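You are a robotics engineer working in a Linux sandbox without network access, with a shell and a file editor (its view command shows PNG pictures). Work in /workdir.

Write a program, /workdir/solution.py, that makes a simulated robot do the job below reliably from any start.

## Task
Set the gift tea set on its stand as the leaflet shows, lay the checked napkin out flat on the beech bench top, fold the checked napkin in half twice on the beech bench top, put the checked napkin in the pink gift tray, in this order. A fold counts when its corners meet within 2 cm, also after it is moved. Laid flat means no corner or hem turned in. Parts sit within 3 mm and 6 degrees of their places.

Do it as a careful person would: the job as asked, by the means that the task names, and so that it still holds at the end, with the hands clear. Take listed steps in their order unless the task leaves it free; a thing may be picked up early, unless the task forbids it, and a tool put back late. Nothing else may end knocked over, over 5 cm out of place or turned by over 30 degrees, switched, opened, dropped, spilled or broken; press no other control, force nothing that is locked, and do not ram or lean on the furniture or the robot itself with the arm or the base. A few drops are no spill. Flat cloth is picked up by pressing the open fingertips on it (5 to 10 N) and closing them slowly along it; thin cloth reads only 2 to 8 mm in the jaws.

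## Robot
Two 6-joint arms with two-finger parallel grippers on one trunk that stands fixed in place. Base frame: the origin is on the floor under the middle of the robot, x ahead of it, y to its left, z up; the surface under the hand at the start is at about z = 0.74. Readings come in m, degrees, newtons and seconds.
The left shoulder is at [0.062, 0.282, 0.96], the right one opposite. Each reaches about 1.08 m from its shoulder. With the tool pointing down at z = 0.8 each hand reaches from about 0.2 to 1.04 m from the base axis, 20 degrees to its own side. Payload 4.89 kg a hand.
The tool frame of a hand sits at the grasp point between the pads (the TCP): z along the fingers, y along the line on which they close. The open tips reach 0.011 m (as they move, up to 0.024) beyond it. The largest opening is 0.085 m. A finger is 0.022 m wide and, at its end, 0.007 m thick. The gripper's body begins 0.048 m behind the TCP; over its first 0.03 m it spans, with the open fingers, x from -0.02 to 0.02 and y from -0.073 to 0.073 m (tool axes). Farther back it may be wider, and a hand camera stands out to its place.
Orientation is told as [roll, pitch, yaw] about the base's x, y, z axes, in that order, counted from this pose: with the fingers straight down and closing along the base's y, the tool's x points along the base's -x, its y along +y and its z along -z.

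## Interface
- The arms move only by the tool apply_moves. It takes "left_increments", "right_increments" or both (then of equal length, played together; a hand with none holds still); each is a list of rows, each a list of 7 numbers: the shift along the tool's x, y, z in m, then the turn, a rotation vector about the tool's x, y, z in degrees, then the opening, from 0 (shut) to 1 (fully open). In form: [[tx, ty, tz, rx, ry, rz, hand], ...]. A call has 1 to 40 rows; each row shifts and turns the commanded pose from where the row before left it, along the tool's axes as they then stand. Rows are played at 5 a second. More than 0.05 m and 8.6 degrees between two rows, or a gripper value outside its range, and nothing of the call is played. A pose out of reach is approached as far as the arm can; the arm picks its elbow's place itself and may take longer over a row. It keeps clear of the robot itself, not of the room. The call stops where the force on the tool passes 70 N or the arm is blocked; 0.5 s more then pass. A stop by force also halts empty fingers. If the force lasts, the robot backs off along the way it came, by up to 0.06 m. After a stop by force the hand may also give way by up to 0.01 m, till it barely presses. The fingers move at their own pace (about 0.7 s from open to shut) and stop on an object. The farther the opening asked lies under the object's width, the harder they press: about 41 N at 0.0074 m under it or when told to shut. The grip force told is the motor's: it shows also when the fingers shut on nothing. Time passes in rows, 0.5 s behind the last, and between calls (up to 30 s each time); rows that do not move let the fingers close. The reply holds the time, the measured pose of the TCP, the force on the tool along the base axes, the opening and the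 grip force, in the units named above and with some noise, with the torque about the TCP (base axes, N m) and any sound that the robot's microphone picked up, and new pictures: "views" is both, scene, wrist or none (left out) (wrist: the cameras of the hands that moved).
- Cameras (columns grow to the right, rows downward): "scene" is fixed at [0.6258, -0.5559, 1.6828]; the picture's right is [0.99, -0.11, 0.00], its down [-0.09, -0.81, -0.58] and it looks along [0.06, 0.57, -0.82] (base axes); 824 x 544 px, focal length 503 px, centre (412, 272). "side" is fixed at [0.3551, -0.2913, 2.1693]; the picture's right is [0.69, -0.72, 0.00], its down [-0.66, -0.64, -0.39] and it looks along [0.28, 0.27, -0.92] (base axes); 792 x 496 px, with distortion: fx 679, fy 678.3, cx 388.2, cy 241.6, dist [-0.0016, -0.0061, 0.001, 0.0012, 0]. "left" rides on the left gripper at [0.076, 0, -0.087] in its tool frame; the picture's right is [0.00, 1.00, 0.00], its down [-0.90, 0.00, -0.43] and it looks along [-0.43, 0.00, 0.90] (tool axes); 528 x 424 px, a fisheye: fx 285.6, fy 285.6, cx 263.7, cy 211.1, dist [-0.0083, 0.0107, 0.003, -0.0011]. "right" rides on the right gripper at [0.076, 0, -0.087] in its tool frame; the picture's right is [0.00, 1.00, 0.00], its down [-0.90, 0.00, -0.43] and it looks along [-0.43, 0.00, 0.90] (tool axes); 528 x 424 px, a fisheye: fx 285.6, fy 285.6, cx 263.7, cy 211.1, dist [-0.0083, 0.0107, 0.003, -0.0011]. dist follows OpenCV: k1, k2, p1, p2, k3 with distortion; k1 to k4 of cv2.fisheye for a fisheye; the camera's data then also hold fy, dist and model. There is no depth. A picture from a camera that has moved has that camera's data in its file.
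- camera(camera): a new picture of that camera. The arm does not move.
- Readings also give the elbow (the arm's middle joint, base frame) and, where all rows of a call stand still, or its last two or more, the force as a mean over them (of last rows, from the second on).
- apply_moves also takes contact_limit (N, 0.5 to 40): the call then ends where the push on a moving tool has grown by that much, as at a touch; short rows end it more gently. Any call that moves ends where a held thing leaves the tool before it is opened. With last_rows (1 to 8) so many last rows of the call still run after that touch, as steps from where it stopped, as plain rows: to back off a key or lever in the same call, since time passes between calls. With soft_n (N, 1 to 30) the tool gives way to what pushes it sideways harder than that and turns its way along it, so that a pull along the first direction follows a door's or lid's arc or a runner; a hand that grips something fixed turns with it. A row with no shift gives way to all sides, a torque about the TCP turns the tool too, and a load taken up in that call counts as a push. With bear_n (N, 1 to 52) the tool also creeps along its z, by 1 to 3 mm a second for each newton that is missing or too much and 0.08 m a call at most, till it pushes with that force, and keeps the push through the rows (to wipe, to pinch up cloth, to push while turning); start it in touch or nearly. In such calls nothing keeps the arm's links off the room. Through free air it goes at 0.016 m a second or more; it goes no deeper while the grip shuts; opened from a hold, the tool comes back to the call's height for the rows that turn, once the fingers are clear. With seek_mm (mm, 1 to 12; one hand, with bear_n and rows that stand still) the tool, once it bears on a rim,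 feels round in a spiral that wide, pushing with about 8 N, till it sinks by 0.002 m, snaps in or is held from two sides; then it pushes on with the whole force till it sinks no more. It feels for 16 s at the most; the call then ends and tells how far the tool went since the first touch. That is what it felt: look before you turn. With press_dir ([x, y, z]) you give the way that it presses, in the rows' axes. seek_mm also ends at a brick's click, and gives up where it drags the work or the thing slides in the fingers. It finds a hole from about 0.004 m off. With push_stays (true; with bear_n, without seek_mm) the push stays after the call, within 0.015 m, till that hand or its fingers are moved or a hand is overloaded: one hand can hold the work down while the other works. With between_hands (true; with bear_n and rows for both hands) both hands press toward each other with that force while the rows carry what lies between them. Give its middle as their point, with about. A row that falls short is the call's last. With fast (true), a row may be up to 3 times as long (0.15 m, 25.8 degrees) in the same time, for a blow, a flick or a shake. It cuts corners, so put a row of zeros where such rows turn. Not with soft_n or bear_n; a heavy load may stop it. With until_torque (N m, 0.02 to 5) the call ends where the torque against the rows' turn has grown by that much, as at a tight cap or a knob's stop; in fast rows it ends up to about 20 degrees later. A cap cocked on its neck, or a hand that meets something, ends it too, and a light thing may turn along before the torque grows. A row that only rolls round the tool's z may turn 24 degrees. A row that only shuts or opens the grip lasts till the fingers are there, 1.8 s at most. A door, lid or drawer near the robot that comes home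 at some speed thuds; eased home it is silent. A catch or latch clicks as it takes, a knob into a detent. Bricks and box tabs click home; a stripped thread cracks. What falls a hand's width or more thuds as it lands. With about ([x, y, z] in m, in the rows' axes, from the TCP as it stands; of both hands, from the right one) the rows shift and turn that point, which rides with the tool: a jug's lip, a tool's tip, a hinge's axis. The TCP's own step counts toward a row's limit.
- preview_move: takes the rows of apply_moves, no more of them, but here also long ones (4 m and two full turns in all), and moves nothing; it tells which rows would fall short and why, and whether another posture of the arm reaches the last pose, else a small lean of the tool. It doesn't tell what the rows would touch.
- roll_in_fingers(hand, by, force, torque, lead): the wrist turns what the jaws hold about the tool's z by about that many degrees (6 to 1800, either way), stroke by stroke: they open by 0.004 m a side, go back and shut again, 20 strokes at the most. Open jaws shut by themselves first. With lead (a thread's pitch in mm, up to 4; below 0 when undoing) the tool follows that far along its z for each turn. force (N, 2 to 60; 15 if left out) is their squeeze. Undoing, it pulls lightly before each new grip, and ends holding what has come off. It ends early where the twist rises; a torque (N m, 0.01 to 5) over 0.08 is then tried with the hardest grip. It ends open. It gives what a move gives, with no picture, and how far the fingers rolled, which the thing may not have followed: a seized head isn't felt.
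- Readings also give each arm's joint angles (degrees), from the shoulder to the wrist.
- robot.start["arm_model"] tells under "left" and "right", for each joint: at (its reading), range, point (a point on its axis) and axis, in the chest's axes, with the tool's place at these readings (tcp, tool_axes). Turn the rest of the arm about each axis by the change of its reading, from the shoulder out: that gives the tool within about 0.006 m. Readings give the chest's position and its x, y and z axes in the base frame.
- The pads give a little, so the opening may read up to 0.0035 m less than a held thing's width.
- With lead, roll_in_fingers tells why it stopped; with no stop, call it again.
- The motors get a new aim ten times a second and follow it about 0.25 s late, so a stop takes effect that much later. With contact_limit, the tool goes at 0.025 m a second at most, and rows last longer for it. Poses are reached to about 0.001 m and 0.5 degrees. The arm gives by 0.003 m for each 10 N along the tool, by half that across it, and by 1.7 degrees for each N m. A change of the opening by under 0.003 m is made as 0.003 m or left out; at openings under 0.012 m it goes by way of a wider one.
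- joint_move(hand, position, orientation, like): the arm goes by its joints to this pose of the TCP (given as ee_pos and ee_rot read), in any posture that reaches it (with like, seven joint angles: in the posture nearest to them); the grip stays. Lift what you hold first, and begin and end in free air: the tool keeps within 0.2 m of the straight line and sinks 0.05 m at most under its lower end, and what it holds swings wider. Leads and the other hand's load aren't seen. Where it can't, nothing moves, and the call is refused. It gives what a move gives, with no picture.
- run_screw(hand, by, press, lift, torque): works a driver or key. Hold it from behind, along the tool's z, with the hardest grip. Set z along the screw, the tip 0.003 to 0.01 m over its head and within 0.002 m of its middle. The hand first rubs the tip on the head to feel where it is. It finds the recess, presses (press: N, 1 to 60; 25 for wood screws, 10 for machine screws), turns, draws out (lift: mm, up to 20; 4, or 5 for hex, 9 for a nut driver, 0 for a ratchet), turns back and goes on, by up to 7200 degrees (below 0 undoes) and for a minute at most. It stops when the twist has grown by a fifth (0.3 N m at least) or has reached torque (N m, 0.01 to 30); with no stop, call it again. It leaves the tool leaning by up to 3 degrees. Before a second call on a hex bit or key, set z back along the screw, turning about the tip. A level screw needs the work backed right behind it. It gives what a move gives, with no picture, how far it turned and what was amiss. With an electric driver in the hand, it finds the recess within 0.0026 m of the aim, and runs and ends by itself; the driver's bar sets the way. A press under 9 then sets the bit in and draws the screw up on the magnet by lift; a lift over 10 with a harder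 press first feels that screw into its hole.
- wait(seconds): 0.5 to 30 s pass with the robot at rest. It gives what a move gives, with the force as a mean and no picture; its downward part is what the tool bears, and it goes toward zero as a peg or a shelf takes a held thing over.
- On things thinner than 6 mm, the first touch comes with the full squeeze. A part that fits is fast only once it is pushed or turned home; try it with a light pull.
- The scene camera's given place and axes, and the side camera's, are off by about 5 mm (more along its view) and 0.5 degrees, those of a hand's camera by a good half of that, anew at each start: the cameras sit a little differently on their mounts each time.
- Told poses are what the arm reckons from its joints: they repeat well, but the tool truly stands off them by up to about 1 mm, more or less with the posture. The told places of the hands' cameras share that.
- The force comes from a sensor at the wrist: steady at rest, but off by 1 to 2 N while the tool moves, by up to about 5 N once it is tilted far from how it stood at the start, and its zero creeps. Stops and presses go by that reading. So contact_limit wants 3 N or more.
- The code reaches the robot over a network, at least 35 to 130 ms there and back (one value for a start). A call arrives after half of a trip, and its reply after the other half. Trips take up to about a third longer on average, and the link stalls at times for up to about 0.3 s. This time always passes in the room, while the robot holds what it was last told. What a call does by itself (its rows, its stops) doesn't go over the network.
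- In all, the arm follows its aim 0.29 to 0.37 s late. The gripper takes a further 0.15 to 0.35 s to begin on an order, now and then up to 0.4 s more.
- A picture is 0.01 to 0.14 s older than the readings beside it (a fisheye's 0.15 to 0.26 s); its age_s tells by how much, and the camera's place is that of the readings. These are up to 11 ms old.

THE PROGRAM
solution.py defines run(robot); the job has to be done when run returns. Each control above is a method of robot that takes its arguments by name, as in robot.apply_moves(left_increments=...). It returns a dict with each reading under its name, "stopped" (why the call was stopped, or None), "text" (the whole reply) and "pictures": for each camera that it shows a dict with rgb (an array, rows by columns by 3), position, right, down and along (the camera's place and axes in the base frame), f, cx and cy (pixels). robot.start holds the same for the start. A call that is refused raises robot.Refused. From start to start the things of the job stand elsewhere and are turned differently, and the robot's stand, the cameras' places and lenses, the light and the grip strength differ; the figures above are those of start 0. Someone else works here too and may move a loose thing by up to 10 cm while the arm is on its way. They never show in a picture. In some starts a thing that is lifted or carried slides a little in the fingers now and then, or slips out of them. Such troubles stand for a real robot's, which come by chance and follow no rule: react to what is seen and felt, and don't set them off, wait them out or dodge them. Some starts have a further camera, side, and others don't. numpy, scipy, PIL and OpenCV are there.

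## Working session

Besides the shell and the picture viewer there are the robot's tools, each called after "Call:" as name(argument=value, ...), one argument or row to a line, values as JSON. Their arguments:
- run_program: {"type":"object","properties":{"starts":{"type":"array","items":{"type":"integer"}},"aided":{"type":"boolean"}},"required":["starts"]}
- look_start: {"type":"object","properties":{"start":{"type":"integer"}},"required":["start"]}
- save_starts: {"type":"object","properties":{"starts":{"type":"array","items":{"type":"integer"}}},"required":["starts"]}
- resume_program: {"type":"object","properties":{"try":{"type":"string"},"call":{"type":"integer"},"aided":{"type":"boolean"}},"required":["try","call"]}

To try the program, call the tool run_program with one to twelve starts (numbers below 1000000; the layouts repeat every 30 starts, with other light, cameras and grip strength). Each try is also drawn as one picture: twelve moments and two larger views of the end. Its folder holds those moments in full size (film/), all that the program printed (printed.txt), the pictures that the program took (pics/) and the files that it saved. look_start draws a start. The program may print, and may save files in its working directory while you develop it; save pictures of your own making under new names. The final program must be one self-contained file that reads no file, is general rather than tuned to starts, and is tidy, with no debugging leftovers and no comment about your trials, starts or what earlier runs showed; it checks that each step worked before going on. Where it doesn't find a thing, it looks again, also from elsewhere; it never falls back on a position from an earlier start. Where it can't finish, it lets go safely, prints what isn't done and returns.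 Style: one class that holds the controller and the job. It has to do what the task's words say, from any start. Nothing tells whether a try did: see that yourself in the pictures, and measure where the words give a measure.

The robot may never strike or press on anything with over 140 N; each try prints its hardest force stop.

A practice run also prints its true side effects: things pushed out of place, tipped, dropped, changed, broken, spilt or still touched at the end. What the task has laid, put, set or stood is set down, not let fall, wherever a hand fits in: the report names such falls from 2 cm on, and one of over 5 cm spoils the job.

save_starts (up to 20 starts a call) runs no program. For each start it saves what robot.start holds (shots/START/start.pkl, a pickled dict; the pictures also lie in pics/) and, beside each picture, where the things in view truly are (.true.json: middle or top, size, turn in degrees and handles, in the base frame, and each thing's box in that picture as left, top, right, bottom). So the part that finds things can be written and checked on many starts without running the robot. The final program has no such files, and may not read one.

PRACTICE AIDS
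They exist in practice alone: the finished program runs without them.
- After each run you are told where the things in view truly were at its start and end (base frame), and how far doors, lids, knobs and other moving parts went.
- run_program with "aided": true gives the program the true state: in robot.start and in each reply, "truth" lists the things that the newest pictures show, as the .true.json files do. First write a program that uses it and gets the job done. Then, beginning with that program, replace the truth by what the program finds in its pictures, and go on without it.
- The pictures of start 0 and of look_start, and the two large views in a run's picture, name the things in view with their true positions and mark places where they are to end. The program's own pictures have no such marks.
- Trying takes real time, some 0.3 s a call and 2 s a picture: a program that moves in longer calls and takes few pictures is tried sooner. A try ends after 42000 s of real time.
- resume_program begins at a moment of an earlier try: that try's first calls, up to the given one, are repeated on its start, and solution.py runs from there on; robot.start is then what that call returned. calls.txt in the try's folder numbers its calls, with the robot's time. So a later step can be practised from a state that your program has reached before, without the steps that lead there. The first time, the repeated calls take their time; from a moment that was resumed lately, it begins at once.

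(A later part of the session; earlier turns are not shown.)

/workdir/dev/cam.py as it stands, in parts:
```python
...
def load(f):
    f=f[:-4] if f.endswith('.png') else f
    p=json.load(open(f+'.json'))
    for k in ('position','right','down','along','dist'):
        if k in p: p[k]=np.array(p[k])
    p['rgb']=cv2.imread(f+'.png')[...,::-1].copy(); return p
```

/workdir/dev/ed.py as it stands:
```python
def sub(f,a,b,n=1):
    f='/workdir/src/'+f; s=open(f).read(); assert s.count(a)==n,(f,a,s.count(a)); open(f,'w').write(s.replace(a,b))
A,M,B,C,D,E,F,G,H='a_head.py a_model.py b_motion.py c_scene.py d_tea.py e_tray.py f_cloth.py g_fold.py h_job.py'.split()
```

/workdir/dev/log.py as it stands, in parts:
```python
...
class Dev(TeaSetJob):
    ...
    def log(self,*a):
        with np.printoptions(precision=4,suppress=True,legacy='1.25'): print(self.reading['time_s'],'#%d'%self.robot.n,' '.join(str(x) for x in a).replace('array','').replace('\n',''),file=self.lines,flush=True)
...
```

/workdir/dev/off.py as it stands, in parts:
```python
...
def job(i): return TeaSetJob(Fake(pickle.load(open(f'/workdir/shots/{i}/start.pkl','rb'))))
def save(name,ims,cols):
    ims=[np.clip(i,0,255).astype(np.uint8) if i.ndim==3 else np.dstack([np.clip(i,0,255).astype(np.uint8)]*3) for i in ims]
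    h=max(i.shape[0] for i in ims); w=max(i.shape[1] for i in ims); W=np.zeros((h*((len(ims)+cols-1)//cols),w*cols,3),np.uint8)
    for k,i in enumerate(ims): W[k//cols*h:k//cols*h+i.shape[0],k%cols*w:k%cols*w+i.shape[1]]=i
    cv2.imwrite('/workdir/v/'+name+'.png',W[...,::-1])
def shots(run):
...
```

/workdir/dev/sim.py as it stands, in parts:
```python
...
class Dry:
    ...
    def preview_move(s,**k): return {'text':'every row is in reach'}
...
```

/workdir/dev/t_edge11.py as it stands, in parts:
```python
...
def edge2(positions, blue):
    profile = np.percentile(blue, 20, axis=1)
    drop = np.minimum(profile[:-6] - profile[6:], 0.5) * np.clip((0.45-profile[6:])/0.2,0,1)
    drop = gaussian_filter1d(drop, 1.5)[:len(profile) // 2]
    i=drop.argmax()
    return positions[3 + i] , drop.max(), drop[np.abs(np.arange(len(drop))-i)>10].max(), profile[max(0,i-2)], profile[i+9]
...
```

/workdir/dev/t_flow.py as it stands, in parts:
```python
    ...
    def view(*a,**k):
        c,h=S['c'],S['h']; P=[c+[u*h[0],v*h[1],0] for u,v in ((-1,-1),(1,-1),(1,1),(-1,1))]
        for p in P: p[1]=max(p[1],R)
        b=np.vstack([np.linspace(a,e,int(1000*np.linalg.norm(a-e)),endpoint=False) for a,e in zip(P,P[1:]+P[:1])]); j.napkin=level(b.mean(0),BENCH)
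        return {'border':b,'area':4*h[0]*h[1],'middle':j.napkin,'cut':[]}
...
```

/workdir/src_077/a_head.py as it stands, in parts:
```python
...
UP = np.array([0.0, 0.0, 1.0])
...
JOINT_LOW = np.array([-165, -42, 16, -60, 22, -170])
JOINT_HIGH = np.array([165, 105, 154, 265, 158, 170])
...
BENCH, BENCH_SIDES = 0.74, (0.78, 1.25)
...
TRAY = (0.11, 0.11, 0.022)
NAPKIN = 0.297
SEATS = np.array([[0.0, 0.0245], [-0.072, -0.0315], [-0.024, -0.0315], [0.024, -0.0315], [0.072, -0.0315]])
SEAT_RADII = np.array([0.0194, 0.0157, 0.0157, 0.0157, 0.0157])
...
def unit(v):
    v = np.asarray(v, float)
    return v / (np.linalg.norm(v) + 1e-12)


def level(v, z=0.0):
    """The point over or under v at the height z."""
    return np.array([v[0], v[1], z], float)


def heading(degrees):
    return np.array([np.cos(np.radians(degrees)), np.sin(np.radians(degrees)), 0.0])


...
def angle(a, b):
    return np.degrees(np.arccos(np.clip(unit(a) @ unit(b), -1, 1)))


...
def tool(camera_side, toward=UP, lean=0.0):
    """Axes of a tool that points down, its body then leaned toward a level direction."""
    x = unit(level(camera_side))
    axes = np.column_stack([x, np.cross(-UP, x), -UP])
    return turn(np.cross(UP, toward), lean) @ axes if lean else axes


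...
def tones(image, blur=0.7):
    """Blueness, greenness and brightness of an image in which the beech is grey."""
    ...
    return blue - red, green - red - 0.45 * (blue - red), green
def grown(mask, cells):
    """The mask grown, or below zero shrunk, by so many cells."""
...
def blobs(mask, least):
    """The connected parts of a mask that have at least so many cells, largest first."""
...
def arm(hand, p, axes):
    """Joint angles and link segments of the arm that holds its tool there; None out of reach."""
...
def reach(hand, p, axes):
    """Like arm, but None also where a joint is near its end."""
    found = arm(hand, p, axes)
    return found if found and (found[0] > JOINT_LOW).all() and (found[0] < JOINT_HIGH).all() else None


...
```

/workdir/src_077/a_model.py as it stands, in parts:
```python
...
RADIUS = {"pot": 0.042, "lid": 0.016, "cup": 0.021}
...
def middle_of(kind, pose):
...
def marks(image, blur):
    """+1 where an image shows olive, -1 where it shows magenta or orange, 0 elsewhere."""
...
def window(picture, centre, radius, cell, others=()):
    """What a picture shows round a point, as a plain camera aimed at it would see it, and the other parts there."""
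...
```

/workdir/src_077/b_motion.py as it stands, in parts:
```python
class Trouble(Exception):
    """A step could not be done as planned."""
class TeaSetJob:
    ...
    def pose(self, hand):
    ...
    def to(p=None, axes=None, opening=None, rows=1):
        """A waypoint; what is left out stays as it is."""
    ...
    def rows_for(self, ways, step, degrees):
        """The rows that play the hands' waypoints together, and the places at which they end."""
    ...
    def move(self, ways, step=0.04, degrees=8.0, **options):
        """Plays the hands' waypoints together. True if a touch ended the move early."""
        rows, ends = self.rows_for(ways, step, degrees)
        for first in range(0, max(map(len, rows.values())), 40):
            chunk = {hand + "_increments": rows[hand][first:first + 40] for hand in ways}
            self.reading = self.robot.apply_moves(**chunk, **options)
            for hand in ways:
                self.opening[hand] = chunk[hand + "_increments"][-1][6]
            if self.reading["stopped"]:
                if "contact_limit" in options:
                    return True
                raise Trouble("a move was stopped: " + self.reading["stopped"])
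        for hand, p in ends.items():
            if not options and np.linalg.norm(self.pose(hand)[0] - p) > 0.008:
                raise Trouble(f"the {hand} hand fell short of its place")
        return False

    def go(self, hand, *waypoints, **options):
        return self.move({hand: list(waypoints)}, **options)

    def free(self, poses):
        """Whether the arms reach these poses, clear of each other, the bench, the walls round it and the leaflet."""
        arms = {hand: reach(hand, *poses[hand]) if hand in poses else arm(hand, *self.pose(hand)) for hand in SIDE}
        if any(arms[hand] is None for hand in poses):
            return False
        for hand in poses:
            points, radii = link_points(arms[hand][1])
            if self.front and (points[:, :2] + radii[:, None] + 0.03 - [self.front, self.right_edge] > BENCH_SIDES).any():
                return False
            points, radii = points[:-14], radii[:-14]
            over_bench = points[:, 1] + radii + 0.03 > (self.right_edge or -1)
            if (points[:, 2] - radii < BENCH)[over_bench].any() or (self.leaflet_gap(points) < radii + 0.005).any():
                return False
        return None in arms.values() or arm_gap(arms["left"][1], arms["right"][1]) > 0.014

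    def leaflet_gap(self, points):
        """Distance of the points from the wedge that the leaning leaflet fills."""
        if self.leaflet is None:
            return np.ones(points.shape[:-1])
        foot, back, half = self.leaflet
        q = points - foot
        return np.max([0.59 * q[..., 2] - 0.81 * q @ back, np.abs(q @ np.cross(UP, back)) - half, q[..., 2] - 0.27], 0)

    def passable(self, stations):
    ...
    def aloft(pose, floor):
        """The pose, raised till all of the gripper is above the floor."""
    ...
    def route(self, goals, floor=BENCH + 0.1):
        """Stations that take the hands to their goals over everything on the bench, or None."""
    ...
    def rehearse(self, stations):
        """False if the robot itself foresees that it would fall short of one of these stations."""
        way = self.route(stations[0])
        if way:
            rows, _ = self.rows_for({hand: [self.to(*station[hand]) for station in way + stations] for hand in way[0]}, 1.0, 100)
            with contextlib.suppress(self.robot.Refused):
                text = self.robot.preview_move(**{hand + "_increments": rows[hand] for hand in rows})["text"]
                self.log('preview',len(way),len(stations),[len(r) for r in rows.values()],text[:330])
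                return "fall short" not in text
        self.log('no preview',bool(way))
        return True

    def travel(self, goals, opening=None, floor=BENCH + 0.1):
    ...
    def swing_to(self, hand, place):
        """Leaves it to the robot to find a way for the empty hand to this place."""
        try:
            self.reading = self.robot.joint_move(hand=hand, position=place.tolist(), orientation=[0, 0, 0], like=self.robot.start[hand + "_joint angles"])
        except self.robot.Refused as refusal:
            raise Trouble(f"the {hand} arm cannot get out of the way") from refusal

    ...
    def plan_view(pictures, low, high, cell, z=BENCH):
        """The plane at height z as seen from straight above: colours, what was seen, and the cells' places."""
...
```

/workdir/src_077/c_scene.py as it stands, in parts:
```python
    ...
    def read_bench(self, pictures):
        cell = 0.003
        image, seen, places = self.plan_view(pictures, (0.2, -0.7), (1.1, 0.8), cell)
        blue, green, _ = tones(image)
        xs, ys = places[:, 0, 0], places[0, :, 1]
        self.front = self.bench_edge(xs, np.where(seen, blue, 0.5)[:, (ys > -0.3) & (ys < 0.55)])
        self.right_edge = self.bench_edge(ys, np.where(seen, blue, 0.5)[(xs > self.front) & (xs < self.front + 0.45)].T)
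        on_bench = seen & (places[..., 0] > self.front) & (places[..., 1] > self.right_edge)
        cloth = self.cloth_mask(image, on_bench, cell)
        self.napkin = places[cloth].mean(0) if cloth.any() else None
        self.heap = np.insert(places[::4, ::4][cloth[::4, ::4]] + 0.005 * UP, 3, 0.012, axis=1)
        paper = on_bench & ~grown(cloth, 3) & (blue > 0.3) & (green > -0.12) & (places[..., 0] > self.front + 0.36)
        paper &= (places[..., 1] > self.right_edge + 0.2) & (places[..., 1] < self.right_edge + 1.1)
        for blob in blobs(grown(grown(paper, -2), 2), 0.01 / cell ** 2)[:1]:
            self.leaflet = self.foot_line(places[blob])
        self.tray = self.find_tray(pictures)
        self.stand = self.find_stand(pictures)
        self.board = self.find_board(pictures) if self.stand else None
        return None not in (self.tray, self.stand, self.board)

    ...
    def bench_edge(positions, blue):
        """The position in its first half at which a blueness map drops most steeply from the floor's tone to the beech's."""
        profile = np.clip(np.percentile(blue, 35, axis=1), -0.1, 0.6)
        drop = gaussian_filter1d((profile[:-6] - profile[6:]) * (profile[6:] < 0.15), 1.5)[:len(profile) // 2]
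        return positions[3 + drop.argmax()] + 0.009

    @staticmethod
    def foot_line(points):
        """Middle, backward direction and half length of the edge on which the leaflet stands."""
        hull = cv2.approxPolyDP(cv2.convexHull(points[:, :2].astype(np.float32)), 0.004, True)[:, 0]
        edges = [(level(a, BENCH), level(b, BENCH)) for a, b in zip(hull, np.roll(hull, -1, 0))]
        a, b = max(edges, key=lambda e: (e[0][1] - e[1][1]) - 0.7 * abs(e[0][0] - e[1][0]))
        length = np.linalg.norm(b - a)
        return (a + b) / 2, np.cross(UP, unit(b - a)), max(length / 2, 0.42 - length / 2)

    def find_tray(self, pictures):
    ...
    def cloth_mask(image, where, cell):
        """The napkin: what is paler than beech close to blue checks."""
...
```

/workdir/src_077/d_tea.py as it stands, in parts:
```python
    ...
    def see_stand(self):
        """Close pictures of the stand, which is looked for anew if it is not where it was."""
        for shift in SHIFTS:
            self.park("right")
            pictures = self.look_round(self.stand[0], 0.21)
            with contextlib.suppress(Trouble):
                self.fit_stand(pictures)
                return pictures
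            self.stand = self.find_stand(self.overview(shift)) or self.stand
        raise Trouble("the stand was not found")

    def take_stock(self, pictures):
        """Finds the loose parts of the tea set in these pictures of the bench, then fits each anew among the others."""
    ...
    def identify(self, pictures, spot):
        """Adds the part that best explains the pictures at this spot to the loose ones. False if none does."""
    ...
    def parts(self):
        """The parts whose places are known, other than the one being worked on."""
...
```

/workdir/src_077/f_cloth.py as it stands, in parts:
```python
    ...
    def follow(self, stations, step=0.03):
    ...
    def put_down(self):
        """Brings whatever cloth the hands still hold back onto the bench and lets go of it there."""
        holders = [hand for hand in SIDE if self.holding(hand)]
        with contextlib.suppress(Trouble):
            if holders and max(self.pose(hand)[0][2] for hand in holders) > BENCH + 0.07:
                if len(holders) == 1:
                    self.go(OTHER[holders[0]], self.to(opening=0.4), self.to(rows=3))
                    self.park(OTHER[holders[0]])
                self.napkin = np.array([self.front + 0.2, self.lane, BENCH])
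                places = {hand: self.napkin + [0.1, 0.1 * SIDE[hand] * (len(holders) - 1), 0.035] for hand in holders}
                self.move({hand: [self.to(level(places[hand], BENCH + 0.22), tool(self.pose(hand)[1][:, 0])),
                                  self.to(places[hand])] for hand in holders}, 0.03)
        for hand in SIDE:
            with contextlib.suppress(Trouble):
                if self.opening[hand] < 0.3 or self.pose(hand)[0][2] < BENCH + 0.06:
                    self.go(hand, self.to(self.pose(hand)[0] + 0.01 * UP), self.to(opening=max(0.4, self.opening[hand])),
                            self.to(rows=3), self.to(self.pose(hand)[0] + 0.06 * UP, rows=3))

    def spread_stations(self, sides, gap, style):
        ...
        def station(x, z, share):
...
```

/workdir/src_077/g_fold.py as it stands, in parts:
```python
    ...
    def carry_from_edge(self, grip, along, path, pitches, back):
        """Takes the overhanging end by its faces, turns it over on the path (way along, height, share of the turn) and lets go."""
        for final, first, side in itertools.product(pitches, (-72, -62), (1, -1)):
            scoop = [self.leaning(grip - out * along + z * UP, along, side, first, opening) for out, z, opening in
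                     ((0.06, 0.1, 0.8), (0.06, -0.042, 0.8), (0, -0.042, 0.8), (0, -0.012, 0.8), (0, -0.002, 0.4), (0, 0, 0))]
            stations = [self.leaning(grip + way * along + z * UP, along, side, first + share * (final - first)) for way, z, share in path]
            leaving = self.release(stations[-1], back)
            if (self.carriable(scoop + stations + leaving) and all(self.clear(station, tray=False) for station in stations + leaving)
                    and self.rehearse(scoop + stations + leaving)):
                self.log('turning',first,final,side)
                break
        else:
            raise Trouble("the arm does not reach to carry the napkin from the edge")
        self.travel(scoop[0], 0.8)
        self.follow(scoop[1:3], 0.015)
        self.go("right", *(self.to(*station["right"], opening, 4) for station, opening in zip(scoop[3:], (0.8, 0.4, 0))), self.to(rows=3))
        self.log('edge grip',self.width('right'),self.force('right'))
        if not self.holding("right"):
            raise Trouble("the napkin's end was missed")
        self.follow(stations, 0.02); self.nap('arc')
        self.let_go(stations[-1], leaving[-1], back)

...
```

```bash
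cd /workdir && grep -vE "shot|stand|off " runs/077_start97/log.txt | head -22 | cut -c1-240; grep -n "overview" runs/077_start97/log.txt | head -12 | cut -c1-80
```

```text
57.6 #19 examine pot [0.03, 0.05, 0.05] at [865.1 464.4 762.3] tilt 175.8 yaw -101.1 ERR [1.1 0.4 1.3] true tilt 177 yaw -101
57.6 #19 plan pot 19.1 play 0.012 width 0.037 direct False tilts 42 47 rest 93 grip [ 0.0031  0.0117 -0.0085] [-0.9659  0.2588  0.    ] end [0.537 0.629 0.759]
66.9 #21 glimpse False 0.12 [-0.1719 -0.0496 -0.0697] [0. 0. 0.] at [865.2 464.3 761.7] tilt 175.8 yaw -101.1 ERR [1.2 0.3 0.7] true tilt 177 yaw -101
71.6 #23 feel False 0.7 [-1.1  0.5 -0.2]
74.5 #24 gripped 0.0367 21.4 [-1.3  0.6 -0.1]
76.2 #25 TROUBLE Trouble('a move was stopped: stopped in row 6 (left hand): the held thing left the tool; the commanded pose is now the measured one')
141.0 #47 examine pot [1.0, 1.0, 1.0] at [567.8 432.9 733.6] tilt 19.9 yaw -100.5 ERR [-340.2    2.9  -22.4] true tilt 93 yaw -102
141.0 #47 TROUBLE Trouble('the pot is not where it was')
195.8 #69 examine pot [1.0, 1.0, 1.0] at [562.5 425.4 750.5] tilt 22.1 yaw -99.3 ERR [-345.5   -4.6   -5.5] true tilt 93 yaw -102
195.8 #69 TROUBLE Trouble('the pot is not where it was')
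261.3 #91 examine pot [1.0, 1.0, 1.0] at [561.2 435.3 734.1] tilt 20.0 yaw 91.9 ERR [-346.8    5.3  -21.9] true tilt 93 yaw -102
261.3 #91 TROUBLE Trouble('the pot is not where it was')
328.3 #113 examine pot [1.0, 1.0, 1.0] at [567.9 424.  737.4] tilt 22.5 yaw -94.1 ERR [-340.1   -6.   -18.6] true tilt 93 yaw -102
328.3 #113 TROUBLE Trouble('the pot is not where it was')
382.3 #135 examine pot [1.0, 1.0, 1.0] at [561.7 436.6 732.5] tilt 20.2 yaw 91.5 ERR [-346.3    6.6  -23.5] true tilt 93 yaw -102
382.3 #135 TROUBLE Trouble('the pot is not where it was')
446.3 #157 examine pot [1.0, 1.0, 1.0] at [561.  429.5 735. ] tilt 20.3 yaw -90.8 ERR [-347.    -0.5  -21. ] true tilt 93 yaw -102
446.3 #157 TROUBLE Trouble('the pot is not where it was')
512.4 #179 examine pot [1.0, 1.0, 1.0] at [562.2 425.3 751.8] tilt 22.5 yaw -99.6 ERR [-345.8   -4.7   -4.2] true tilt 93 yaw -102
512.4 #179 TROUBLE Trouble('the pot is not where it was')
566.2 #201 examine pot [1.0, 1.0, 1.0] at [562.3 425.3 750.7] tilt 22.3 yaw -99.0 ERR [-345.7   -4.7   -5.3] true tilt 93 yaw -102
566.2 #201 TROUBLE Trouble('the pot is not where it was')
1:2.6 #2 shot 0 left overview/survey/begin_tea 
2:2.6 #3 shot 1 right overview/survey/begin_tea 
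3:5.5 #5 shot 2 left overview/survey/begin_tea 
4:5.5 #6 shot 3 right overview/survey/begin_tea 
22:95.4 #36 shot 14 left overview/look_anew/set_part 
23:95.4 #37 shot 15 right overview/look_anew/set_part 
24:98.4 #39 shot 16 left overview/look_anew/set_part 
25:98.4 #40 shot 17 right overview/look_anew/set_part 
34:161.9 #58 shot 24 left overview/look_anew/set_part 
35:161.9 #59 shot 25 right overview/look_anew/set_part 
36:164.8 #61 shot 26 left overview/look_anew/set_part 
37:164.8 #62 shot 27 right overview/look_anew/set_part 
```

```bash
cd /workdir && cat > dev/t_97.py <<'EOF'
exec(open('/workdir/dev/off.py').read())
j,P=shots('077_start97'); st=pickle.loads(pickle.load(open('runs/077_start97/states.pkl','rb'))[40]); j.__dict__.update(st)
P=P[14:18]; print(j.front,j.right_edge,j.leaflet,j.leaflet_gap(np.array([[0.908,0.43,0.76]])))
image, seen, places = j.plan_view(P, (j.front-0.01, j.right_edge), (j.front+0.78, j.right_edge+1.25), 0.002, BENCH+0.022)
m=np.abs(marks(image,0.5))>0.5; im=image*seen[...,None]; im2=im.copy(); im2[j.leaflet_gap(places)<0.01]*=0.4; im2[m&seen]=(0,255,0)
save('e',[im[::-1,::-1],im2[::-1,::-1]],1)
j.take_stock(P); print([(k,p[0].round(3)) for k,p in j.loose])
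spot=np.array([0.908,0.43,0.762])
views = sorted((window(picture, spot, 0.06, 0.0015, []) for picture in P), key=lambda view: -view["span"])
print([(round(v['span'],3),v['seen'].mean().round(2)) for v in views])
j.loose=[]; print(j.identify(P,spot),j.loose)
EOF
OMP_NUM_THREADS=1 python3 dev/t_97.py
```

```text
0.4370000000000002 -0.33099999999999963 (array([0.94099998, 0.2225    , 0.74      ]), array([ 0.94151748,  0.33696413, -0.        ]), np.float64(0.26864858270726033)) [-0.01966849]
[('cup', array([0.791, 0.283, 0.751])), ('cup', array([0.746, 0.339, 0.752])), ('cup', array([0.67 , 0.37 , 0.752])), ('cup', array([0.644, 0.508, 0.745])), ('lid', array([0.824, 0.344, 0.755]))]
[(np.float64(0.253), np.float64(1.0)), (np.float64(0.193), np.float64(0.11)), (np.float64(0.16), np.float64(0.72)), (np.float64(0.141), np.float64(0.0))]
True [('pot', (array([0.93251133, 0.42782452, 0.75872282]), array([[-0.17977466, -0.16565791, -0.96965898],
       [-0.89908105, -0.37231306,  0.23029601],
       [-0.39916706,  0.9132034 , -0.08200743]])))]
```

View /workdir/v/e.png

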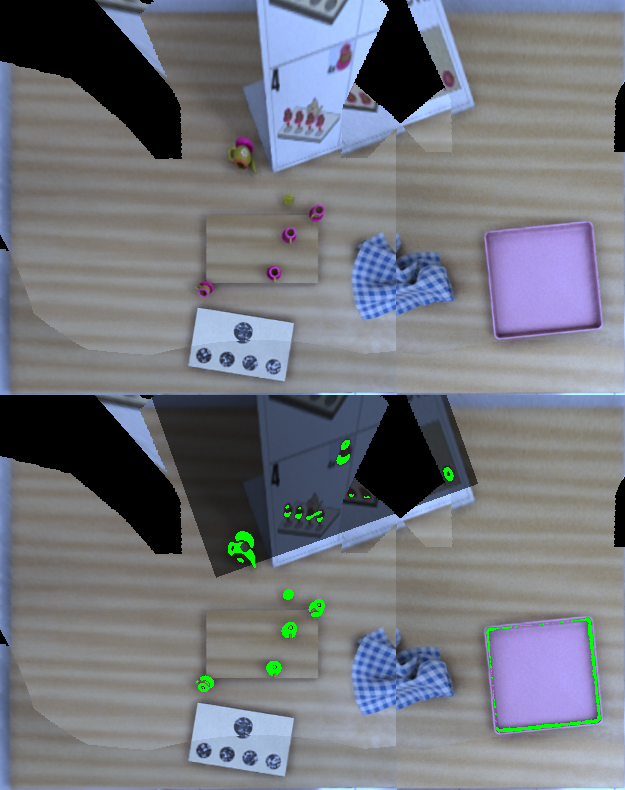

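```bash
cd /workdir && cat > dev/t_leaf2.py <<'EOF'
exec(open('/workdir/dev/off.py').read())
D=pickle.load(open('v/surveys2.pkl','rb')); j=job(0); np.set_printoptions(linewidth=200,suppress=True,precision=3); out={}
for run,(P,T) in D.items():
    if run<'073' and run[:3] not in('042','043','044'): continue
    for p in P: p['rgb']=p['rgb'].astype(np.float32)
    cell=0.003
    image, seen, places = j.plan_view(P, (0.2, -0.7), (1.2, 0.8), cell)
    for p in P: p['rgb']=None
    blue, green, _ = tones(image); b=T['beech bench top'][0]['top']; j.front,j.right_edge=b[0]-0.39,b[1]-0.625
    on_bench = seen & (places[..., 0] > j.front) & (places[..., 1] > j.right_edge)
    cloth = j.cloth_mask(image, on_bench, cell)
    paper = on_bench & ~grown(cloth, 3) & (blue > 0.3) & (green > -0.12) & (places[..., 0] > j.front + 0.36)
    paper &= (places[..., 1] > j.right_edge + 0.2) & (places[..., 1] < j.right_edge + 1.1) & (places[...,0]<1.1)
    blob=blobs(grown(grown(paper, -2), 2), 0.01 / cell ** 2)[0]
    out[run]=((image*seen[...,None]).clip(0,255).astype(np.uint8),blob,seen,T)
pickle.dump((out,places),open('v/leaf.pkl','wb'))
print(list(T)); print([v for k,v in T.items() if 'leaf' in k])
EOF
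OMP_NUM_THREADS=1 python3 dev/t_leaf2.py
```

```text
['tea set stand', 'gift teapot', 'coiled teapot lid', 'gift teacup', 'checked napkin', 'beech bench top', 'tray', 'pink gift tray', 'board of tea things', 'tea set leaflet']
[[{'name': 'tea set leaflet', 'centre': [0.954, 0.069, 0.873], 'size': [0.42, 0.193, 0.265], 'yaw': -94.0, 'tilt': 0, 'foot_top_z': [0.74, 1.005]}]]
```

```bash
cd /workdir && cat > dev/t_leaf3.py <<'EOF'
exec(open('/workdir/dev/off.py').read())
D,places=pickle.load(open('v/leaf.pkl','rb')); j=job(0); np.set_printoptions(linewidth=200,suppress=True,precision=0); R=[]; ims=[]
def foot2(points):
    hull = cv2.approxPolyDP(cv2.convexHull(points[:, :2].astype(np.float32)), 0.004, True)[:, 0]
    edges = [(level(a, BENCH), level(b, BENCH)) for a, b in zip(hull, np.roll(hull, -1, 0))]
    a, b = max(edges, key=lambda e: (e[0][1] - e[1][1]) - 0.7 * abs(e[0][0] - e[1][0]))
    along = unit(b - a); back=np.cross(UP, along)
    spread = (points[(points - a) @ back < 0.03] - a) @ along
    length = np.ptp(spread)
    return a + (spread.min() + length / 2) * along, back, max(length / 2, 0.42 - length / 2)
for run,(im,blob,seen,T) in D.items():
    t=T['tea set leaflet'][0]; al=heading(t['yaw']); al*=np.sign(al[1]); bk=np.cross(al,UP); foot=level(t['centre'],BENCH)-0.0965*bk; ends=[foot+0.21*al,foot-0.21*al]; row=[]
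    for f in (j.foot_line,foot2):
        m,back,half=f(places[blob]); u=np.cross(UP,back)
        row+=[1000*(half-(ends[0]-m)@u),1000*(half+(ends[1]-m)@u),1000*(ends[0]-m)@back,1000*(ends[1]-m)@back]
    R.append(row)
    if max(row[4:6])>40 or min(row[4:])<-10: print(run,np.array(row)); im=im.copy(); im[blob&~grown(blob,-1)]=(255,0,0); ims.append(im[::-1,::-1][:220])
R=np.array(R); print(np.percentile(R,[0,10,50,90,100],axis=0))
if ims: save('e',ims[:6],2)
EOF
OMP_NUM_THREADS=1 python3 dev/t_leaf3.py
```

```text
042_start0 [80. 10. -5. -6. 79.  3. -5. -6.]
042_start11 [168.   6.  -4.  -2.  47.  -3.  -4.  -2.]
042_start20 [ 14.   3. -10.  -3.   3.  -2. -10.  -3.]
042_start24 [132.  10.  -1.  -2.  43.  -1.  -1.  -2.]
042_start25 [ 5. 78. -3. -0. -7. 61. -3. -0.]
042_start7 [213.   7.  -3.   2. 108.   1.  -3.   2.]Traceback (most recent call last):
  File "/workdir/dev/t_leaf3.py", line 12, in <module>
    t=T['tea set leaflet'][0]; al=heading(t['yaw']); al*=np.sign(al[1]); bk=np.cross(al,UP); foot=level(t['centre'],BENCH)-0.0965*bk; ends=[foot+0.21*al,foot-0.21*al]; row=[]
      ~^^^^^^^^^^^^^^^^^^^
KeyError: 'tea set leaflet'
```

```bash
cd /workdir && sed -i "s/^    t=T\['tea set leaflet'\]\[0\];/    if 'tea set leaflet' not in T: continue\n    t=T['tea set leaflet'][0];/" dev/t_leaf3.py && OMP_NUM_THREADS=1 python3 dev/t_leaf3.py | tail -22
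```

```text
042_start0 [80. 10. -5. -6. 79.  3. -5. -6.]
042_start11 [168.   6.  -4.  -2.  47.  -3.  -4.  -2.]
042_start20 [ 14.   3. -10.  -3.   3.  -2. -10.  -3.]
042_start24 [132.  10.  -1.  -2.  43.  -1.  -1.  -2.]
042_start25 [ 5. 78. -3. -0. -7. 61. -3. -0.]
042_start7 [213.   7.  -3.   2. 108.   1.  -3.   2.]
073_start37 [105.   7.  -3.  -7. 103.   2.  -3.  -7.]
074_start71 [45.  9. -3. -9. 43. -1. -3. -9.]
074_start85 [ 8. 77. -6. -2. -4. 60. -6. -2.]
075_start60 [201.  10.  -5.  -1.  78.   2.  -5.  -1.]
075_start67 [112.   8.  -6.  -5. 110.   2.  -6.  -5.]
077_start90 [ 85.   7.  -3. -12.  84.   0.  -3. -12.]
077_start97 [109.   8.  -6.  -4. 107.   2.  -6.  -4.]
[[  1.  -1. -10. -12.  -7.  -5. -10. -12.]
 [  3.   2.  -8.  -6.  -1.  -3.  -8.  -6.]
 [ 15.   7.  -4.  -2.   4.   0.  -4.  -2.]
 [160.  75.  -2.   2.  56.  12.  -2.   2.]
 [213. 214.   8.   3. 110.  61.   8.   3.]]
```

View /workdir/v/e.png

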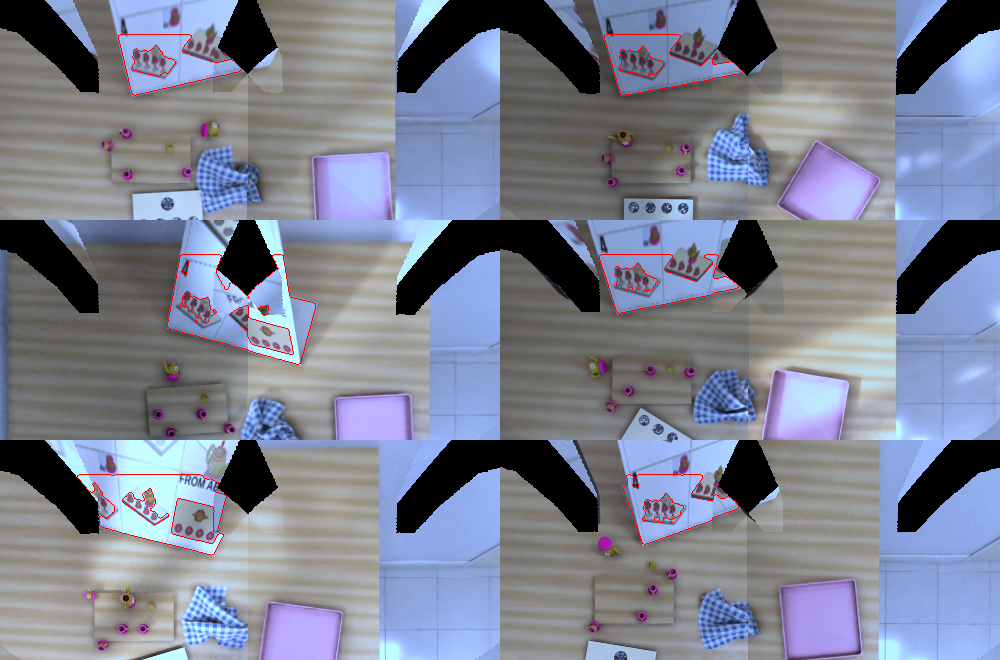

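```bash
cd /workdir && cat > /tmp/e1.py <<'EOF'
exec(open('dev/ed.py').read())
sub(C,'''(xs < self.front + 0.45)].T)''','''(xs < self.front + 0.6)].T)''')
sub(C,'''        profile = np.clip(np.percentile(blue, 35, axis=1), -0.1, 0.6)
        drop = gaussian_filter1d((profile[:-6] - profile[6:]) * (profile[6:] < 0.15), 1.5)[:len(profile) // 2]
        return positions[3 + drop.argmax()] + 0.009
''','''        profile = np.percentile(blue, 20, axis=1)
        drop = np.minimum(profile[:-6] - profile[6:], 0.5) * np.interp(profile[6:], (0.25, 0.45), (1, 0))
        return positions[3 + gaussian_filter1d(drop, 1.5)[:len(profile) // 2].argmax()] + 0.009
''')
sub(C,'self.foot_line(places[blob])','self.foot_line(places[blob], places[~seen])')
sub(C,'''    def foot_line(points):
        """Middle, backward direction and half length of the edge on which the leaflet stands."""''','''    def foot_line(points, hidden):
        """Middle and backward direction of the edge on which the leaflet stands, from the end of it that is in plain view."""''')
sub(C,'''        length = np.linalg.norm(b - a)
        return (a + b) / 2, np.cross(UP, unit(b - a)), max(length / 2, 0.42 - length / 2)
''','''        along, back = unit(b - a), np.cross(UP, unit(b - a))
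        spread = (points[(points - a) @ back < 0.02] - a) @ along
        end, inward = max((a + spread.min() * along, along), (a + spread.max() * along, -along),
                          key=lambda end: np.linalg.norm(hidden - end[0], axis=1).min(initial=0.06) - 0.1 * end[0][0])
        return end + LEAFLET[0] * inward, back
''')
sub(A,'''NAPKIN = 0.297
''','''LEAFLET = (0.21, 0.097, 0.265)
NAPKIN = 0.297
''')
sub(B,'''        foot, back, half = self.leaflet
        q = points - foot
        return np.max([0.59 * q[..., 2] - 0.81 * q @ back, np.abs(q @ np.cross(UP, back)) - half, q[..., 2] - 0.27], 0)
''','''        q, back = points - self.leaflet[0], self.leaflet[1]
        beside, over = np.abs(q @ np.cross(UP, back)) - LEAFLET[0] - 0.012, q[..., 2] - LEAFLET[2] - 0.005
        return np.max([0.59 * q[..., 2] - 0.81 * q @ back, beside, over], 0)
''')
EOF
python3 /tmp/e1.py && cat > dev/t_leaf3.py <<'EOF'
exec(open('/workdir/dev/off.py').read())
D=pickle.load(open('v/surveys2.pkl','rb')); np.set_printoptions(linewidth=200,suppress=True,precision=0); R=[]
for run,(P,T) in D.items():
    if run<'073' and run[:3] not in('042','043','044') or 'tea set leaflet' not in T: continue
    j=job(0); j.find_tray=j.find_stand=lambda p:None
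    for p in P: p['rgb']=p['rgb'].astype(np.float32)
    j.read_bench(P); b=T['beech bench top'][0]['top']
    for p in P: p['rgb']=None
    t=T['tea set leaflet'][0]; al=heading(t['yaw']); al*=np.sign(al[1]); bk=np.cross(al,UP); foot=level(t['centre'],BENCH)-0.0965*bk
    row=[1000*(j.leaflet[0]-foot)@al,1000*(j.leaflet[0]-foot)@bk,angle(bk,j.leaflet[1]),1000*(j.front-b[0]+0.39),1000*(j.right_edge-b[1]+0.625)]; R.append(row)
    if np.abs(row).max()>10: print(run,np.array(row))
print(len(R),np.percentile(R,[0,10,50,90,100],axis=0))
EOF
OMP_NUM_THREADS=1 python3 dev/t_leaf3.py | tail
```

```text
68 [[-7. -2.  0. -5. -3.]
 [-3.  1.  0. -4. -2.]
 [ 1.  3.  0. -3.  0.]
 [ 4.  6.  1. -1.  3.]
 [ 6.  7.  2.  1.  5.]]
```

```bash
cd /workdir && for s in 073_start36:168 074_start64:475 075_start62:446 075_start72:352 077_start117:748 074_start80:34 077_start109:1372 077_start109:2452; do r=${s%:*}; n=${s#*:}; echo "== $s"; grep -B3 "#$n TROUBLE" runs/$r/log.txt | head -3 | cut -c1-170; grep -E "^ *$n[ .:]" runs/$r/calls.txt | cut -c1-330; done
```

```text
== 073_start36:168
379.5 #166 shot 35 right look/see_napkin/see_closely ([[458, 46, 1], [732, 23, 1], [731, -250, 3], [452, -236, 1]], 0.98)
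379.5 #166 close [[ 0.4528  0.0488  0.742 ] [ 0.4418 -0.2421  0.742 ] [ 0.736  -0.2572  0.742 ] [ 0.7454  0.0365  0.742 ]] [0.0076 0.0124 0.0108 0.0164] [0.2911 0.2946 0.
379.5 #167 NAP close [[458, 46, 1], [732, 23, 1], [731, -250, 3], [452, -236, 1]] [273, 275, 279, 282, 381, 403] 0.98
168 385.2 s apply_moves
== 074_start64:475
948.5 #471 shot 122 right pinch/spread_by_pair/open_up ([[723, 90, 1], [724, -191, 16], [447, -197, 10], [444, 81, 5]], 0.98)
948.5 #471 offset right [-0.0027  0.0024  0.    ]
958.9 #474 pinched {'left': 0.0017, 'right': 0.0024}
475 961.4 s apply_moves
== 075_start62:446
872.4 #442 shot 90 right tip_offset/pinch/spread_by_pair ([[383, -229, 1], [667, -214, 16], [660, 62, 3], [383, 52, 4]], 0.98)
872.4 #442 offset right [-0.002   0.0057  0.    ] [ 0.6709 -0.2188  0.742 ]
882.9 #445 pinched {'left': 0.0017, 'right': 0.0023}
446 885.0 s apply_moves
== 075_start72:352
747.2 #339 offset left [ 0.001  -0.0011  0.    ] [ 0.5524 -0.1562  0.742 ]
753.0 #342 pinched {'left': 0.0044}
763.6 #349 gap 0.1686494137975006 [0.3 0.7 1.8] (90, 30, 45, 32, 0.0) {'left': 1.0, 'right': 1.0}
352 773.5 s apply_moves
== 077_start117:748
1110.3 #744 shot 131 right tip_offset/pinch/spread_by_pair ([[407, -285, 2], [684, -291, 7], [710, -23, 1], [433, -3, 6]], 0.97)
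1110.3 #744 offset right [0.0015 0.002  0.    ] [ 0.7074 -0.0276  0.742 ]
1121.6 #747 pinched {'left': 0.0024, 'right': 0.0016}
748 1124.1 s apply_moves
== 074_start80:34
84.5 #27 glimpse True 0.05 [ 0.3888 -0.2215  0.2262] [1.7623 0.4023 0.6218] at [442.2 521.  786.5] tilt 21.2 yaw 90.3 ERR [-0.8 -1.  -0.5] true tilt 22 yaw 88
84.5 #27 stand (1.0, 586) (([0.4576, 0.3276, 0.74  ]), 273.4293717737607) [{'name': 'tea set stand', 'centre': [0.458, 0.328, 0.747], 'size': [0.2, 0.116, 0.014], 'yaw': 
89.4 #30 feel True 0.1 [4.6 0.9 5.9]
34 95.7 s apply_moves
== 077_start109:1372
2596.1 #1368 shot 240 right tip_offset/pinch/spread_by_pair ([[714, -73, 1], [719, -346, 1], [444, -370, 1], [437, -90, 4]], 0.97)
2596.1 #1368 offset right [-0.0012  0.0001  0.    ] [ 0.7243 -0.1116  0.742 ]
2607.7 #1371 pinched {'left': 0.002, 'right': 0.002}
1372 2610.7 s apply_moves
== 077_start109:2452
4624.3 #2449 offset left [-0.0024 -0.0015  0.    ] [ 0.4147 -0.2614  0.742 ]
4624.3 #2450 shot 407 right tip_offset/pinch/spread_by_pair ([[694, -280, 11], [702, -14, 20], [440, 17, 13], [412, -262, 4]], 0.95)
4624.3 #2450 offset right [-0.0028  0.002   0.    ] [ 0.6967 -0.2811  0.742 ]
2452 4629.4 s apply_moves
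```

```bash
cd /workdir && cat > /tmp/e2.py <<'EOF'
exec(open('dev/ed.py').read())
sub(A,'''    """Like arm, but None also where a joint is near its end."""
    found = arm(hand, p, axes)
    return found if found and (found[0] > JOINT_LOW).all() and (found[0] < JOINT_HIGH).all() else None
''','''    """Like arm, but None also where a joint is near its end or the gripper near the arm's own links."""
    found = arm(hand, p, axes)
    if not found or (found[0] < JOINT_LOW).any() or (found[0] > JOINT_HIGH).any():
        return None
    elbow, bend, wrist, roll = found[0][2:]
    most = min(np.interp(bend, (-15, 0, 15, 30, 215, 260), (95, 109, 133, 158, 158, 138)), 144 if 18 < roll % 180 < 105 else 158)
    return found if wrist < most and bend > np.interp(elbow, (112, 120, 130, 150), (-60, 5, 62, 102)) else None
''')
sub(B,'''            chunk = {hand + "_increments": rows[hand][first:first + 40] for hand in ways}
''','''            chunk = {hand + "_increments": rows[hand][first:first + 40] for hand in ways}
            if "bear_n" not in options and np.abs(list(chunk.values()))[..., :6].max() > 1e-5 and not self.foreseen(chunk):
                raise Trouble("an arm would fall short of its place")
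''')
sub(B,'''    def go(self, hand,''','''    def foreseen(self, increments):
        """False if the robot itself foresees that one of these rows would fall short."""
        with contextlib.suppress(self.robot.Refused):
            text = self.robot.preview_move(**increments)["text"]
            self.log('preview',[len(r) for r in increments.values()],__import__('sys')._getframe(1).f_code.co_name,text[:330]) if 'every row' not in text else 0
            return "fall short" not in text
        return True

    def go(self, hand,''')
sub(B,'''        """False if the robot itself foresees that it would fall short of one of these stations."""
        way = self.route(stations[0])
        if way:
            rows, _ = self.rows_for({hand: [self.to(*station[hand]) for station in way + stations] for hand in way[0]}, 1.0, 100)
            with contextlib.suppress(self.robot.Refused):
                text = self.robot.preview_move(**{hand + "_increments": rows[hand] for hand in rows})["text"]
                self.log('preview',len(way),len(stations),[len(r) for r in rows.values()],text[:330])
                return "fall short" not in text
        self.log('no preview',bool(way))
        return True
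''','''        """False if the robot would fall short on its way through these stations, as far as one preview can tell."""
        way = self.route(stations[0])
        for step in (0.06, 0.09, 0.13, 0.2, 1.0) if way else ():
            rows, _ = self.rows_for({hand: [self.to(*station[hand]) for station in way + stations[1:]] for hand in way[0]}, step, 200 * step)
            if max(map(len, rows.values())) <= 40:
                return self.foreseen({hand + "_increments": rows[hand] for hand in rows})
        return True
''')
sub(B,'''clear of each other, the bench, the walls round it and the leaflet."""''','''clear of each other, the bench, the walls round it, the leaflet and the tea set."""''')
sub(B,'''< radii + 0.005).any():
                return False
''','''< radii + 0.005).any():
                return False
            if points[:40, 2].min() < BENCH + 0.14 and any(
                    (np.linalg.norm(points - middle_of(*part), axis=1) - radii)[:40].min() < RADIUS[part[0]] + 0.01 for part in self.parts()):
                return False
''')
sub(B,'''        """Leaves it to the robot to find a way for the empty hand to this place."""
        try:
''','''        """Raises the empty hand, and leaves it to the robot to find a way from there to this place."""
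        p, axes = self.aloft(self.pose(hand), BENCH + 0.14)
        try:
            self.go(hand, self.to(p))
        except Trouble:
            self.go(hand, self.to(p, tool(axes[:, 0])), contact_limit=10)
        try:
''')
sub(F,'''                    self.go(hand, self.to(self.pose(hand)[0] + 0.01 * UP), self.to(opening=max(0.4, self.opening[hand])),
                            self.to(rows=3), self.to(self.pose(hand)[0] + 0.06 * UP, rows=3))
''','''                    with contextlib.suppress(Trouble):
                        self.go(hand, self.to(self.pose(hand)[0] + 0.01 * UP))
                    self.go(hand, self.to(opening=max(0.4, self.opening[hand])), self.to(rows=3))
                    self.go(hand, self.to(level(self.pose(hand)[0], max(self.pose(hand)[0][2], BENCH) + 0.05), rows=3))
''')
sub(G,'''        self.follow(scoop[1:3], 0.015)
''','''        if self.go("right", *(self.to(*station["right"]) for station in scoop[1:3]), step=0.006, contact_limit=12):
            self.go("right", self.to(*scoop[0]["right"]))
            raise Trouble("the hand met something at the bench's edge")
''')
EOF
python3 /tmp/e2.py; cat dev/strip.py | head -50; cat dev/t_flow.py | head -60; cat dev/t_rand.py; grep -n "^RADIUS" src/a_model.py
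```

```text
# builds final.py from src without the development statements
import ast,glob,re
src=''.join(open(f).read() for f in sorted(glob.glob('/workdir/src/[a-y]_*.py')))
DEV={'log','nap','frame','cost','scores','share','total','tag'}
def dev(n):
    if isinstance(n,ast.Expr) and isinstance(n.value,ast.Call): t=n.value.func
    elif isinstance(n,ast.Assign): t=n.targets[0]
    else: return False
    m=re.match(r'self\.(\w+)',ast.unparse(t)); return bool(m) and m[1] in DEV
L=src.split('\n'); off=[0]
for l in L: off.append(off[-1]+len(l)+1)
spans=sorted(((off[n.lineno-1]+n.col_offset,off[n.end_lineno-1]+n.end_col_offset) for n in ast.walk(ast.parse(src)) if dev(n)),reverse=True)
for a,b in spans: src=src[:a]+'\0'+src[b:]
src=re.sub(r'; *\0','',src); src=re.sub(r'\0; *','',src); src=re.sub(r'(?m)^ *\0\n','',src); assert '\0' not in src
src=src.replace('class Trouble(Exception):\n    """A step could not be done as planned."""\n\n\n','').replace('Trouble','RuntimeError')
src=src.replace('except (RuntimeError, ValueError) as trouble:','except (RuntimeError, ValueError):')
src=src.rstrip('\n')+'\n\n\ndef run(robot):\n    TeaSetJob(robot).run()\n'
open('/workdir/final.py','w').write(src); tree=ast.parse(src)
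for f in ast.walk(tree):
    if isinstance(f,ast.FunctionDef):
        st={n.id for n in ast.walk(f) if isinstance(n,ast.Name) and isinstance(n.ctx,ast.Store)}|{a.arg for a in f.args.args}
        ld={n.id for n in ast.walk(f) if isinstance(n,ast.Name) and isinstance(n.ctx,ast.Load)}
        if st-ld-{'_'}: print('unused in',f.name,st-ld-{'_'})
        if len(re.findall(r'\b'+f.name+r'\b',src))<2: print('unused function',f.name)
for n in tree.body:
    if isinstance(n,ast.Assign):
        for t in ast.walk(n.targets[0]):
            if isinstance(t,ast.Name) and len(re.findall(r'\b'+t.id+r'\b',src))<2: print('unused constant',t.id)
cls=[n for n in tree.body if isinstance(n,ast.ClassDef)]; assert len(cls)==1
meth={f.name for f in cls[0].body if isinstance(f,ast.FunctionDef)}; init=set(re.findall(r'self\.(\w+)',ast.unparse(cls[0].body[1])))
print('unknown attributes',set(re.findall(r'self\.(\w+)',src))-meth-init); print(src.count('\n'),'lines, longest',max(map(len,src.split('\n'))),'over 140:',sum(len(l)>140 for l in src.split('\n')),'over 120:',sum(len(l)>120 for l in src.split('\n')))
exec(open('dev/t_way.py').read().split('def true_leaf')[0])
def f(n):
    j=layout(n); F,R=j.front,j.right_edge; j.make_room(); j.reading['time_s']=j.robot.r['time_s']=0; S={'c':np.array([F+0.2+j.beyond,j.lane,BENCH+0.002]),'h':np.array([0.1485,0.1485])}
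    def view(*a,**k):
        c,h=S['c'],S['h']; P=[c+[u*h[0],v*h[1],0] for u,v in ((-1,-1),(1,-1),(1,1),(-1,1))]
        for p in P: p[1]=max(p[1],R)
        b=np.vstack([np.linspace(a,e,int(1000*np.linalg.norm(a-e)),endpoint=False) for a,e in zip(P,P[1:]+P[:1])]); j.napkin=level(b.mean(0),BENCH)
        return {'border':b,'area':4*h[0]*h[1],'middle':j.napkin,'cut':[]}
    j.see_napkin=view; j.outline=view; j.nap=lambda *a:0; j.shoot=lambda h:1
    let_go,shove,carry=j.let_go,j.shove,j.carry_from_edge
    def lg(*a):
        let_go(*a)
        if S['h'][0]>0.1: S['h'][0]/=2; S['c'][0]-=S['h'][0]
    def sh(p,d,g,gd): shove(p,d,g,gd); S['c'][:2]+=(g-p)[:2]
    def ca(*a):
        carry(*a)
        if S['h'][1]>0.1: S['h'][1]/=2; S['c'][1]+=S['h'][1]
        else: S['c'][:2]=j.tray[0][:2]
    j.let_go,j.shove,j.carry_from_edge=lg,sh,ca
    ok=j.succeeds(j.pack_napkin,'x'); j.return_tray()
    return '%d %s %s'%(n,ok,[a[0] if a[0][0]!='T' and len(a[0])<20 else a for a in j.L])
if __name__=='__main__':
  with Pool(2) as pool:
    R=list(pool.imap(f,range(30))); print(R[0]); print([r[:8] for r in R]); print([r[:1500] for r in R if 'TROUBLE' in r][:3])
# tea planner on the 30 layouts (seeds < 30) and on mixed ones: t_rand.py FROM TO [v]
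exec(open('dev/sim.py').read())
from multiprocessing import Pool
import time
L=pickle.load(open('dev/L30.pkl','rb')); START=pickle.load(open('/workdir/shots/0/start.pkl','rb'))
np.set_printoptions(precision=3,suppress=True,linewidth=200,legacy='1.25')
def snap(j,kind,pose):
    if angle(pose[1][:,2],UP)<10: c=middle_of(kind,pose); A=turn(UP,bearing_of(pose[1][:,0])); pose=(c-A@MIDDLE[kind],A)
    b=balls_of(kind,pose); low=(b[:,2]-b[:,3]).min()-BENCH
    return pose[0]+min((fl-low for fl in (0,BOARD[2],BOARD[2]-LID_HOLE*(kind=='lid'))),key=abs)*UP,pose[1]
def world(seed):
    rng=np.random.default_rng(seed)
    while True:
        a,b=(seed,seed) if seed<30 else (rng.choice([0,8,19,20,24,7,3,4,15]) if rng.random()<0.3 else rng.integers(30),rng.integers(30))
        j=TeaSetJob(Dry(START)); j.__dict__.update(L[b]); j.L=[]; j.log=lambda *x:j.L.append(x)
        fa=(L[a]['board'][0],turn(UP,L[a]['board'][1])); fb=(j.board[0],turn(UP,j.board[1]+180*(seed>=30 and rng.random()<0.5))); j.loose=[]; ok=True
        for kind,pose in L[a]['loose']:
            pose=snap(j,kind,joined(fb,within(fa,pose))); t=angle(pose[1][:,2],UP)
            if seed>=30:
                for k in range(20):
                    c=middle_of(kind,pose); A=turn(UP,rng.uniform(0,360))@pose[1] if t<10 or t>80 or kind=='lid' else pose[1]; new=(c-A@MIDDLE[kind],A); B=balls_of(kind,new); O=j.obstacles()
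                    if (box_gap(B[:,:3],j.stand,STAND)-B[:,3]).min()>0.003 and (t<80 and kind!='lid' or t<10 or (box_gap(B[:,:3],j.board,BOARD)-B[:,3]).min()>-0.001) and j.leaflet_gap(B[:,:3]).min()>0.04 \
                       and np.linalg.norm(j.heap[:,:2]-c[:2],axis=1).min()>0.03 and (np.linalg.norm(B[:,None,:3]-O[:,:3],axis=-1)-B[:,3:]-O[:,3]).min()>0.004: pose=new; break
                else: ok=False
            j.loose.append((kind,pose))
        if ok: j.park('right'); return j,a,b
def f(seed):
    j,a,b=world(seed); out=[]; t0=time.time(); j.shoot=lambda h:1
    for slot,kind in enumerate(ORDER):
        missed=[]; o=kind[0]
        for attempt in range(7):
            goal=j.place_of(slot)
            spare={i:np.linalg.norm(p[0]-goal[0])+sum(np.linalg.norm(p[0]-q)<0.015 for q in missed) for i,(n,p) in enumerate(j.loose) if n==kind}
            pose=j.loose.pop(min(spare,key=spare.get))[1]; o+='%d>'%angle(pose[1][:,2],UP)
            if len(j.look_round(middle_of(kind,pose)))<3: o+='(views)'
            try: grip,w,over,end=j.plan_carry(kind,pose,goal)
            except Trouble: o+='X'; missed.append(pose[0]); j.loose.append((kind,pose)); 
            else:
                o+='h'*(j.play<PLAY)
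                if end is goal: break
                j.loose.append((kind,end if angle(end[1][:,2],UP)>50 else (level(end[0],BENCH),Rotation.from_rotvec(swing(end[1][:,2],UP)).as_matrix()@end[1])))
            if len(missed)>=len(spare): return '%d (%d,%d) FAIL %s %s'%(seed,a,b,' '.join(out),o)
        else: return '%d (%d,%d) LOOP %s %s'%(seed,a,b,' '.join(out),o)
        j.placed[slot]=within(j.stand_frame(),goal); out.append(o)
    return '%d (%d,%d) ok %s %.0fs'%(seed,a,b,' '.join(out),time.time()-t0)
if __name__=='__main__':
  with Pool(2) as pool:
    for l in pool.imap(f,eval(sys.argv[1])): print(l,flush=True)
21:RADIUS = {"pot": 0.042, "lid": 0.016, "cup": 0.021}
```

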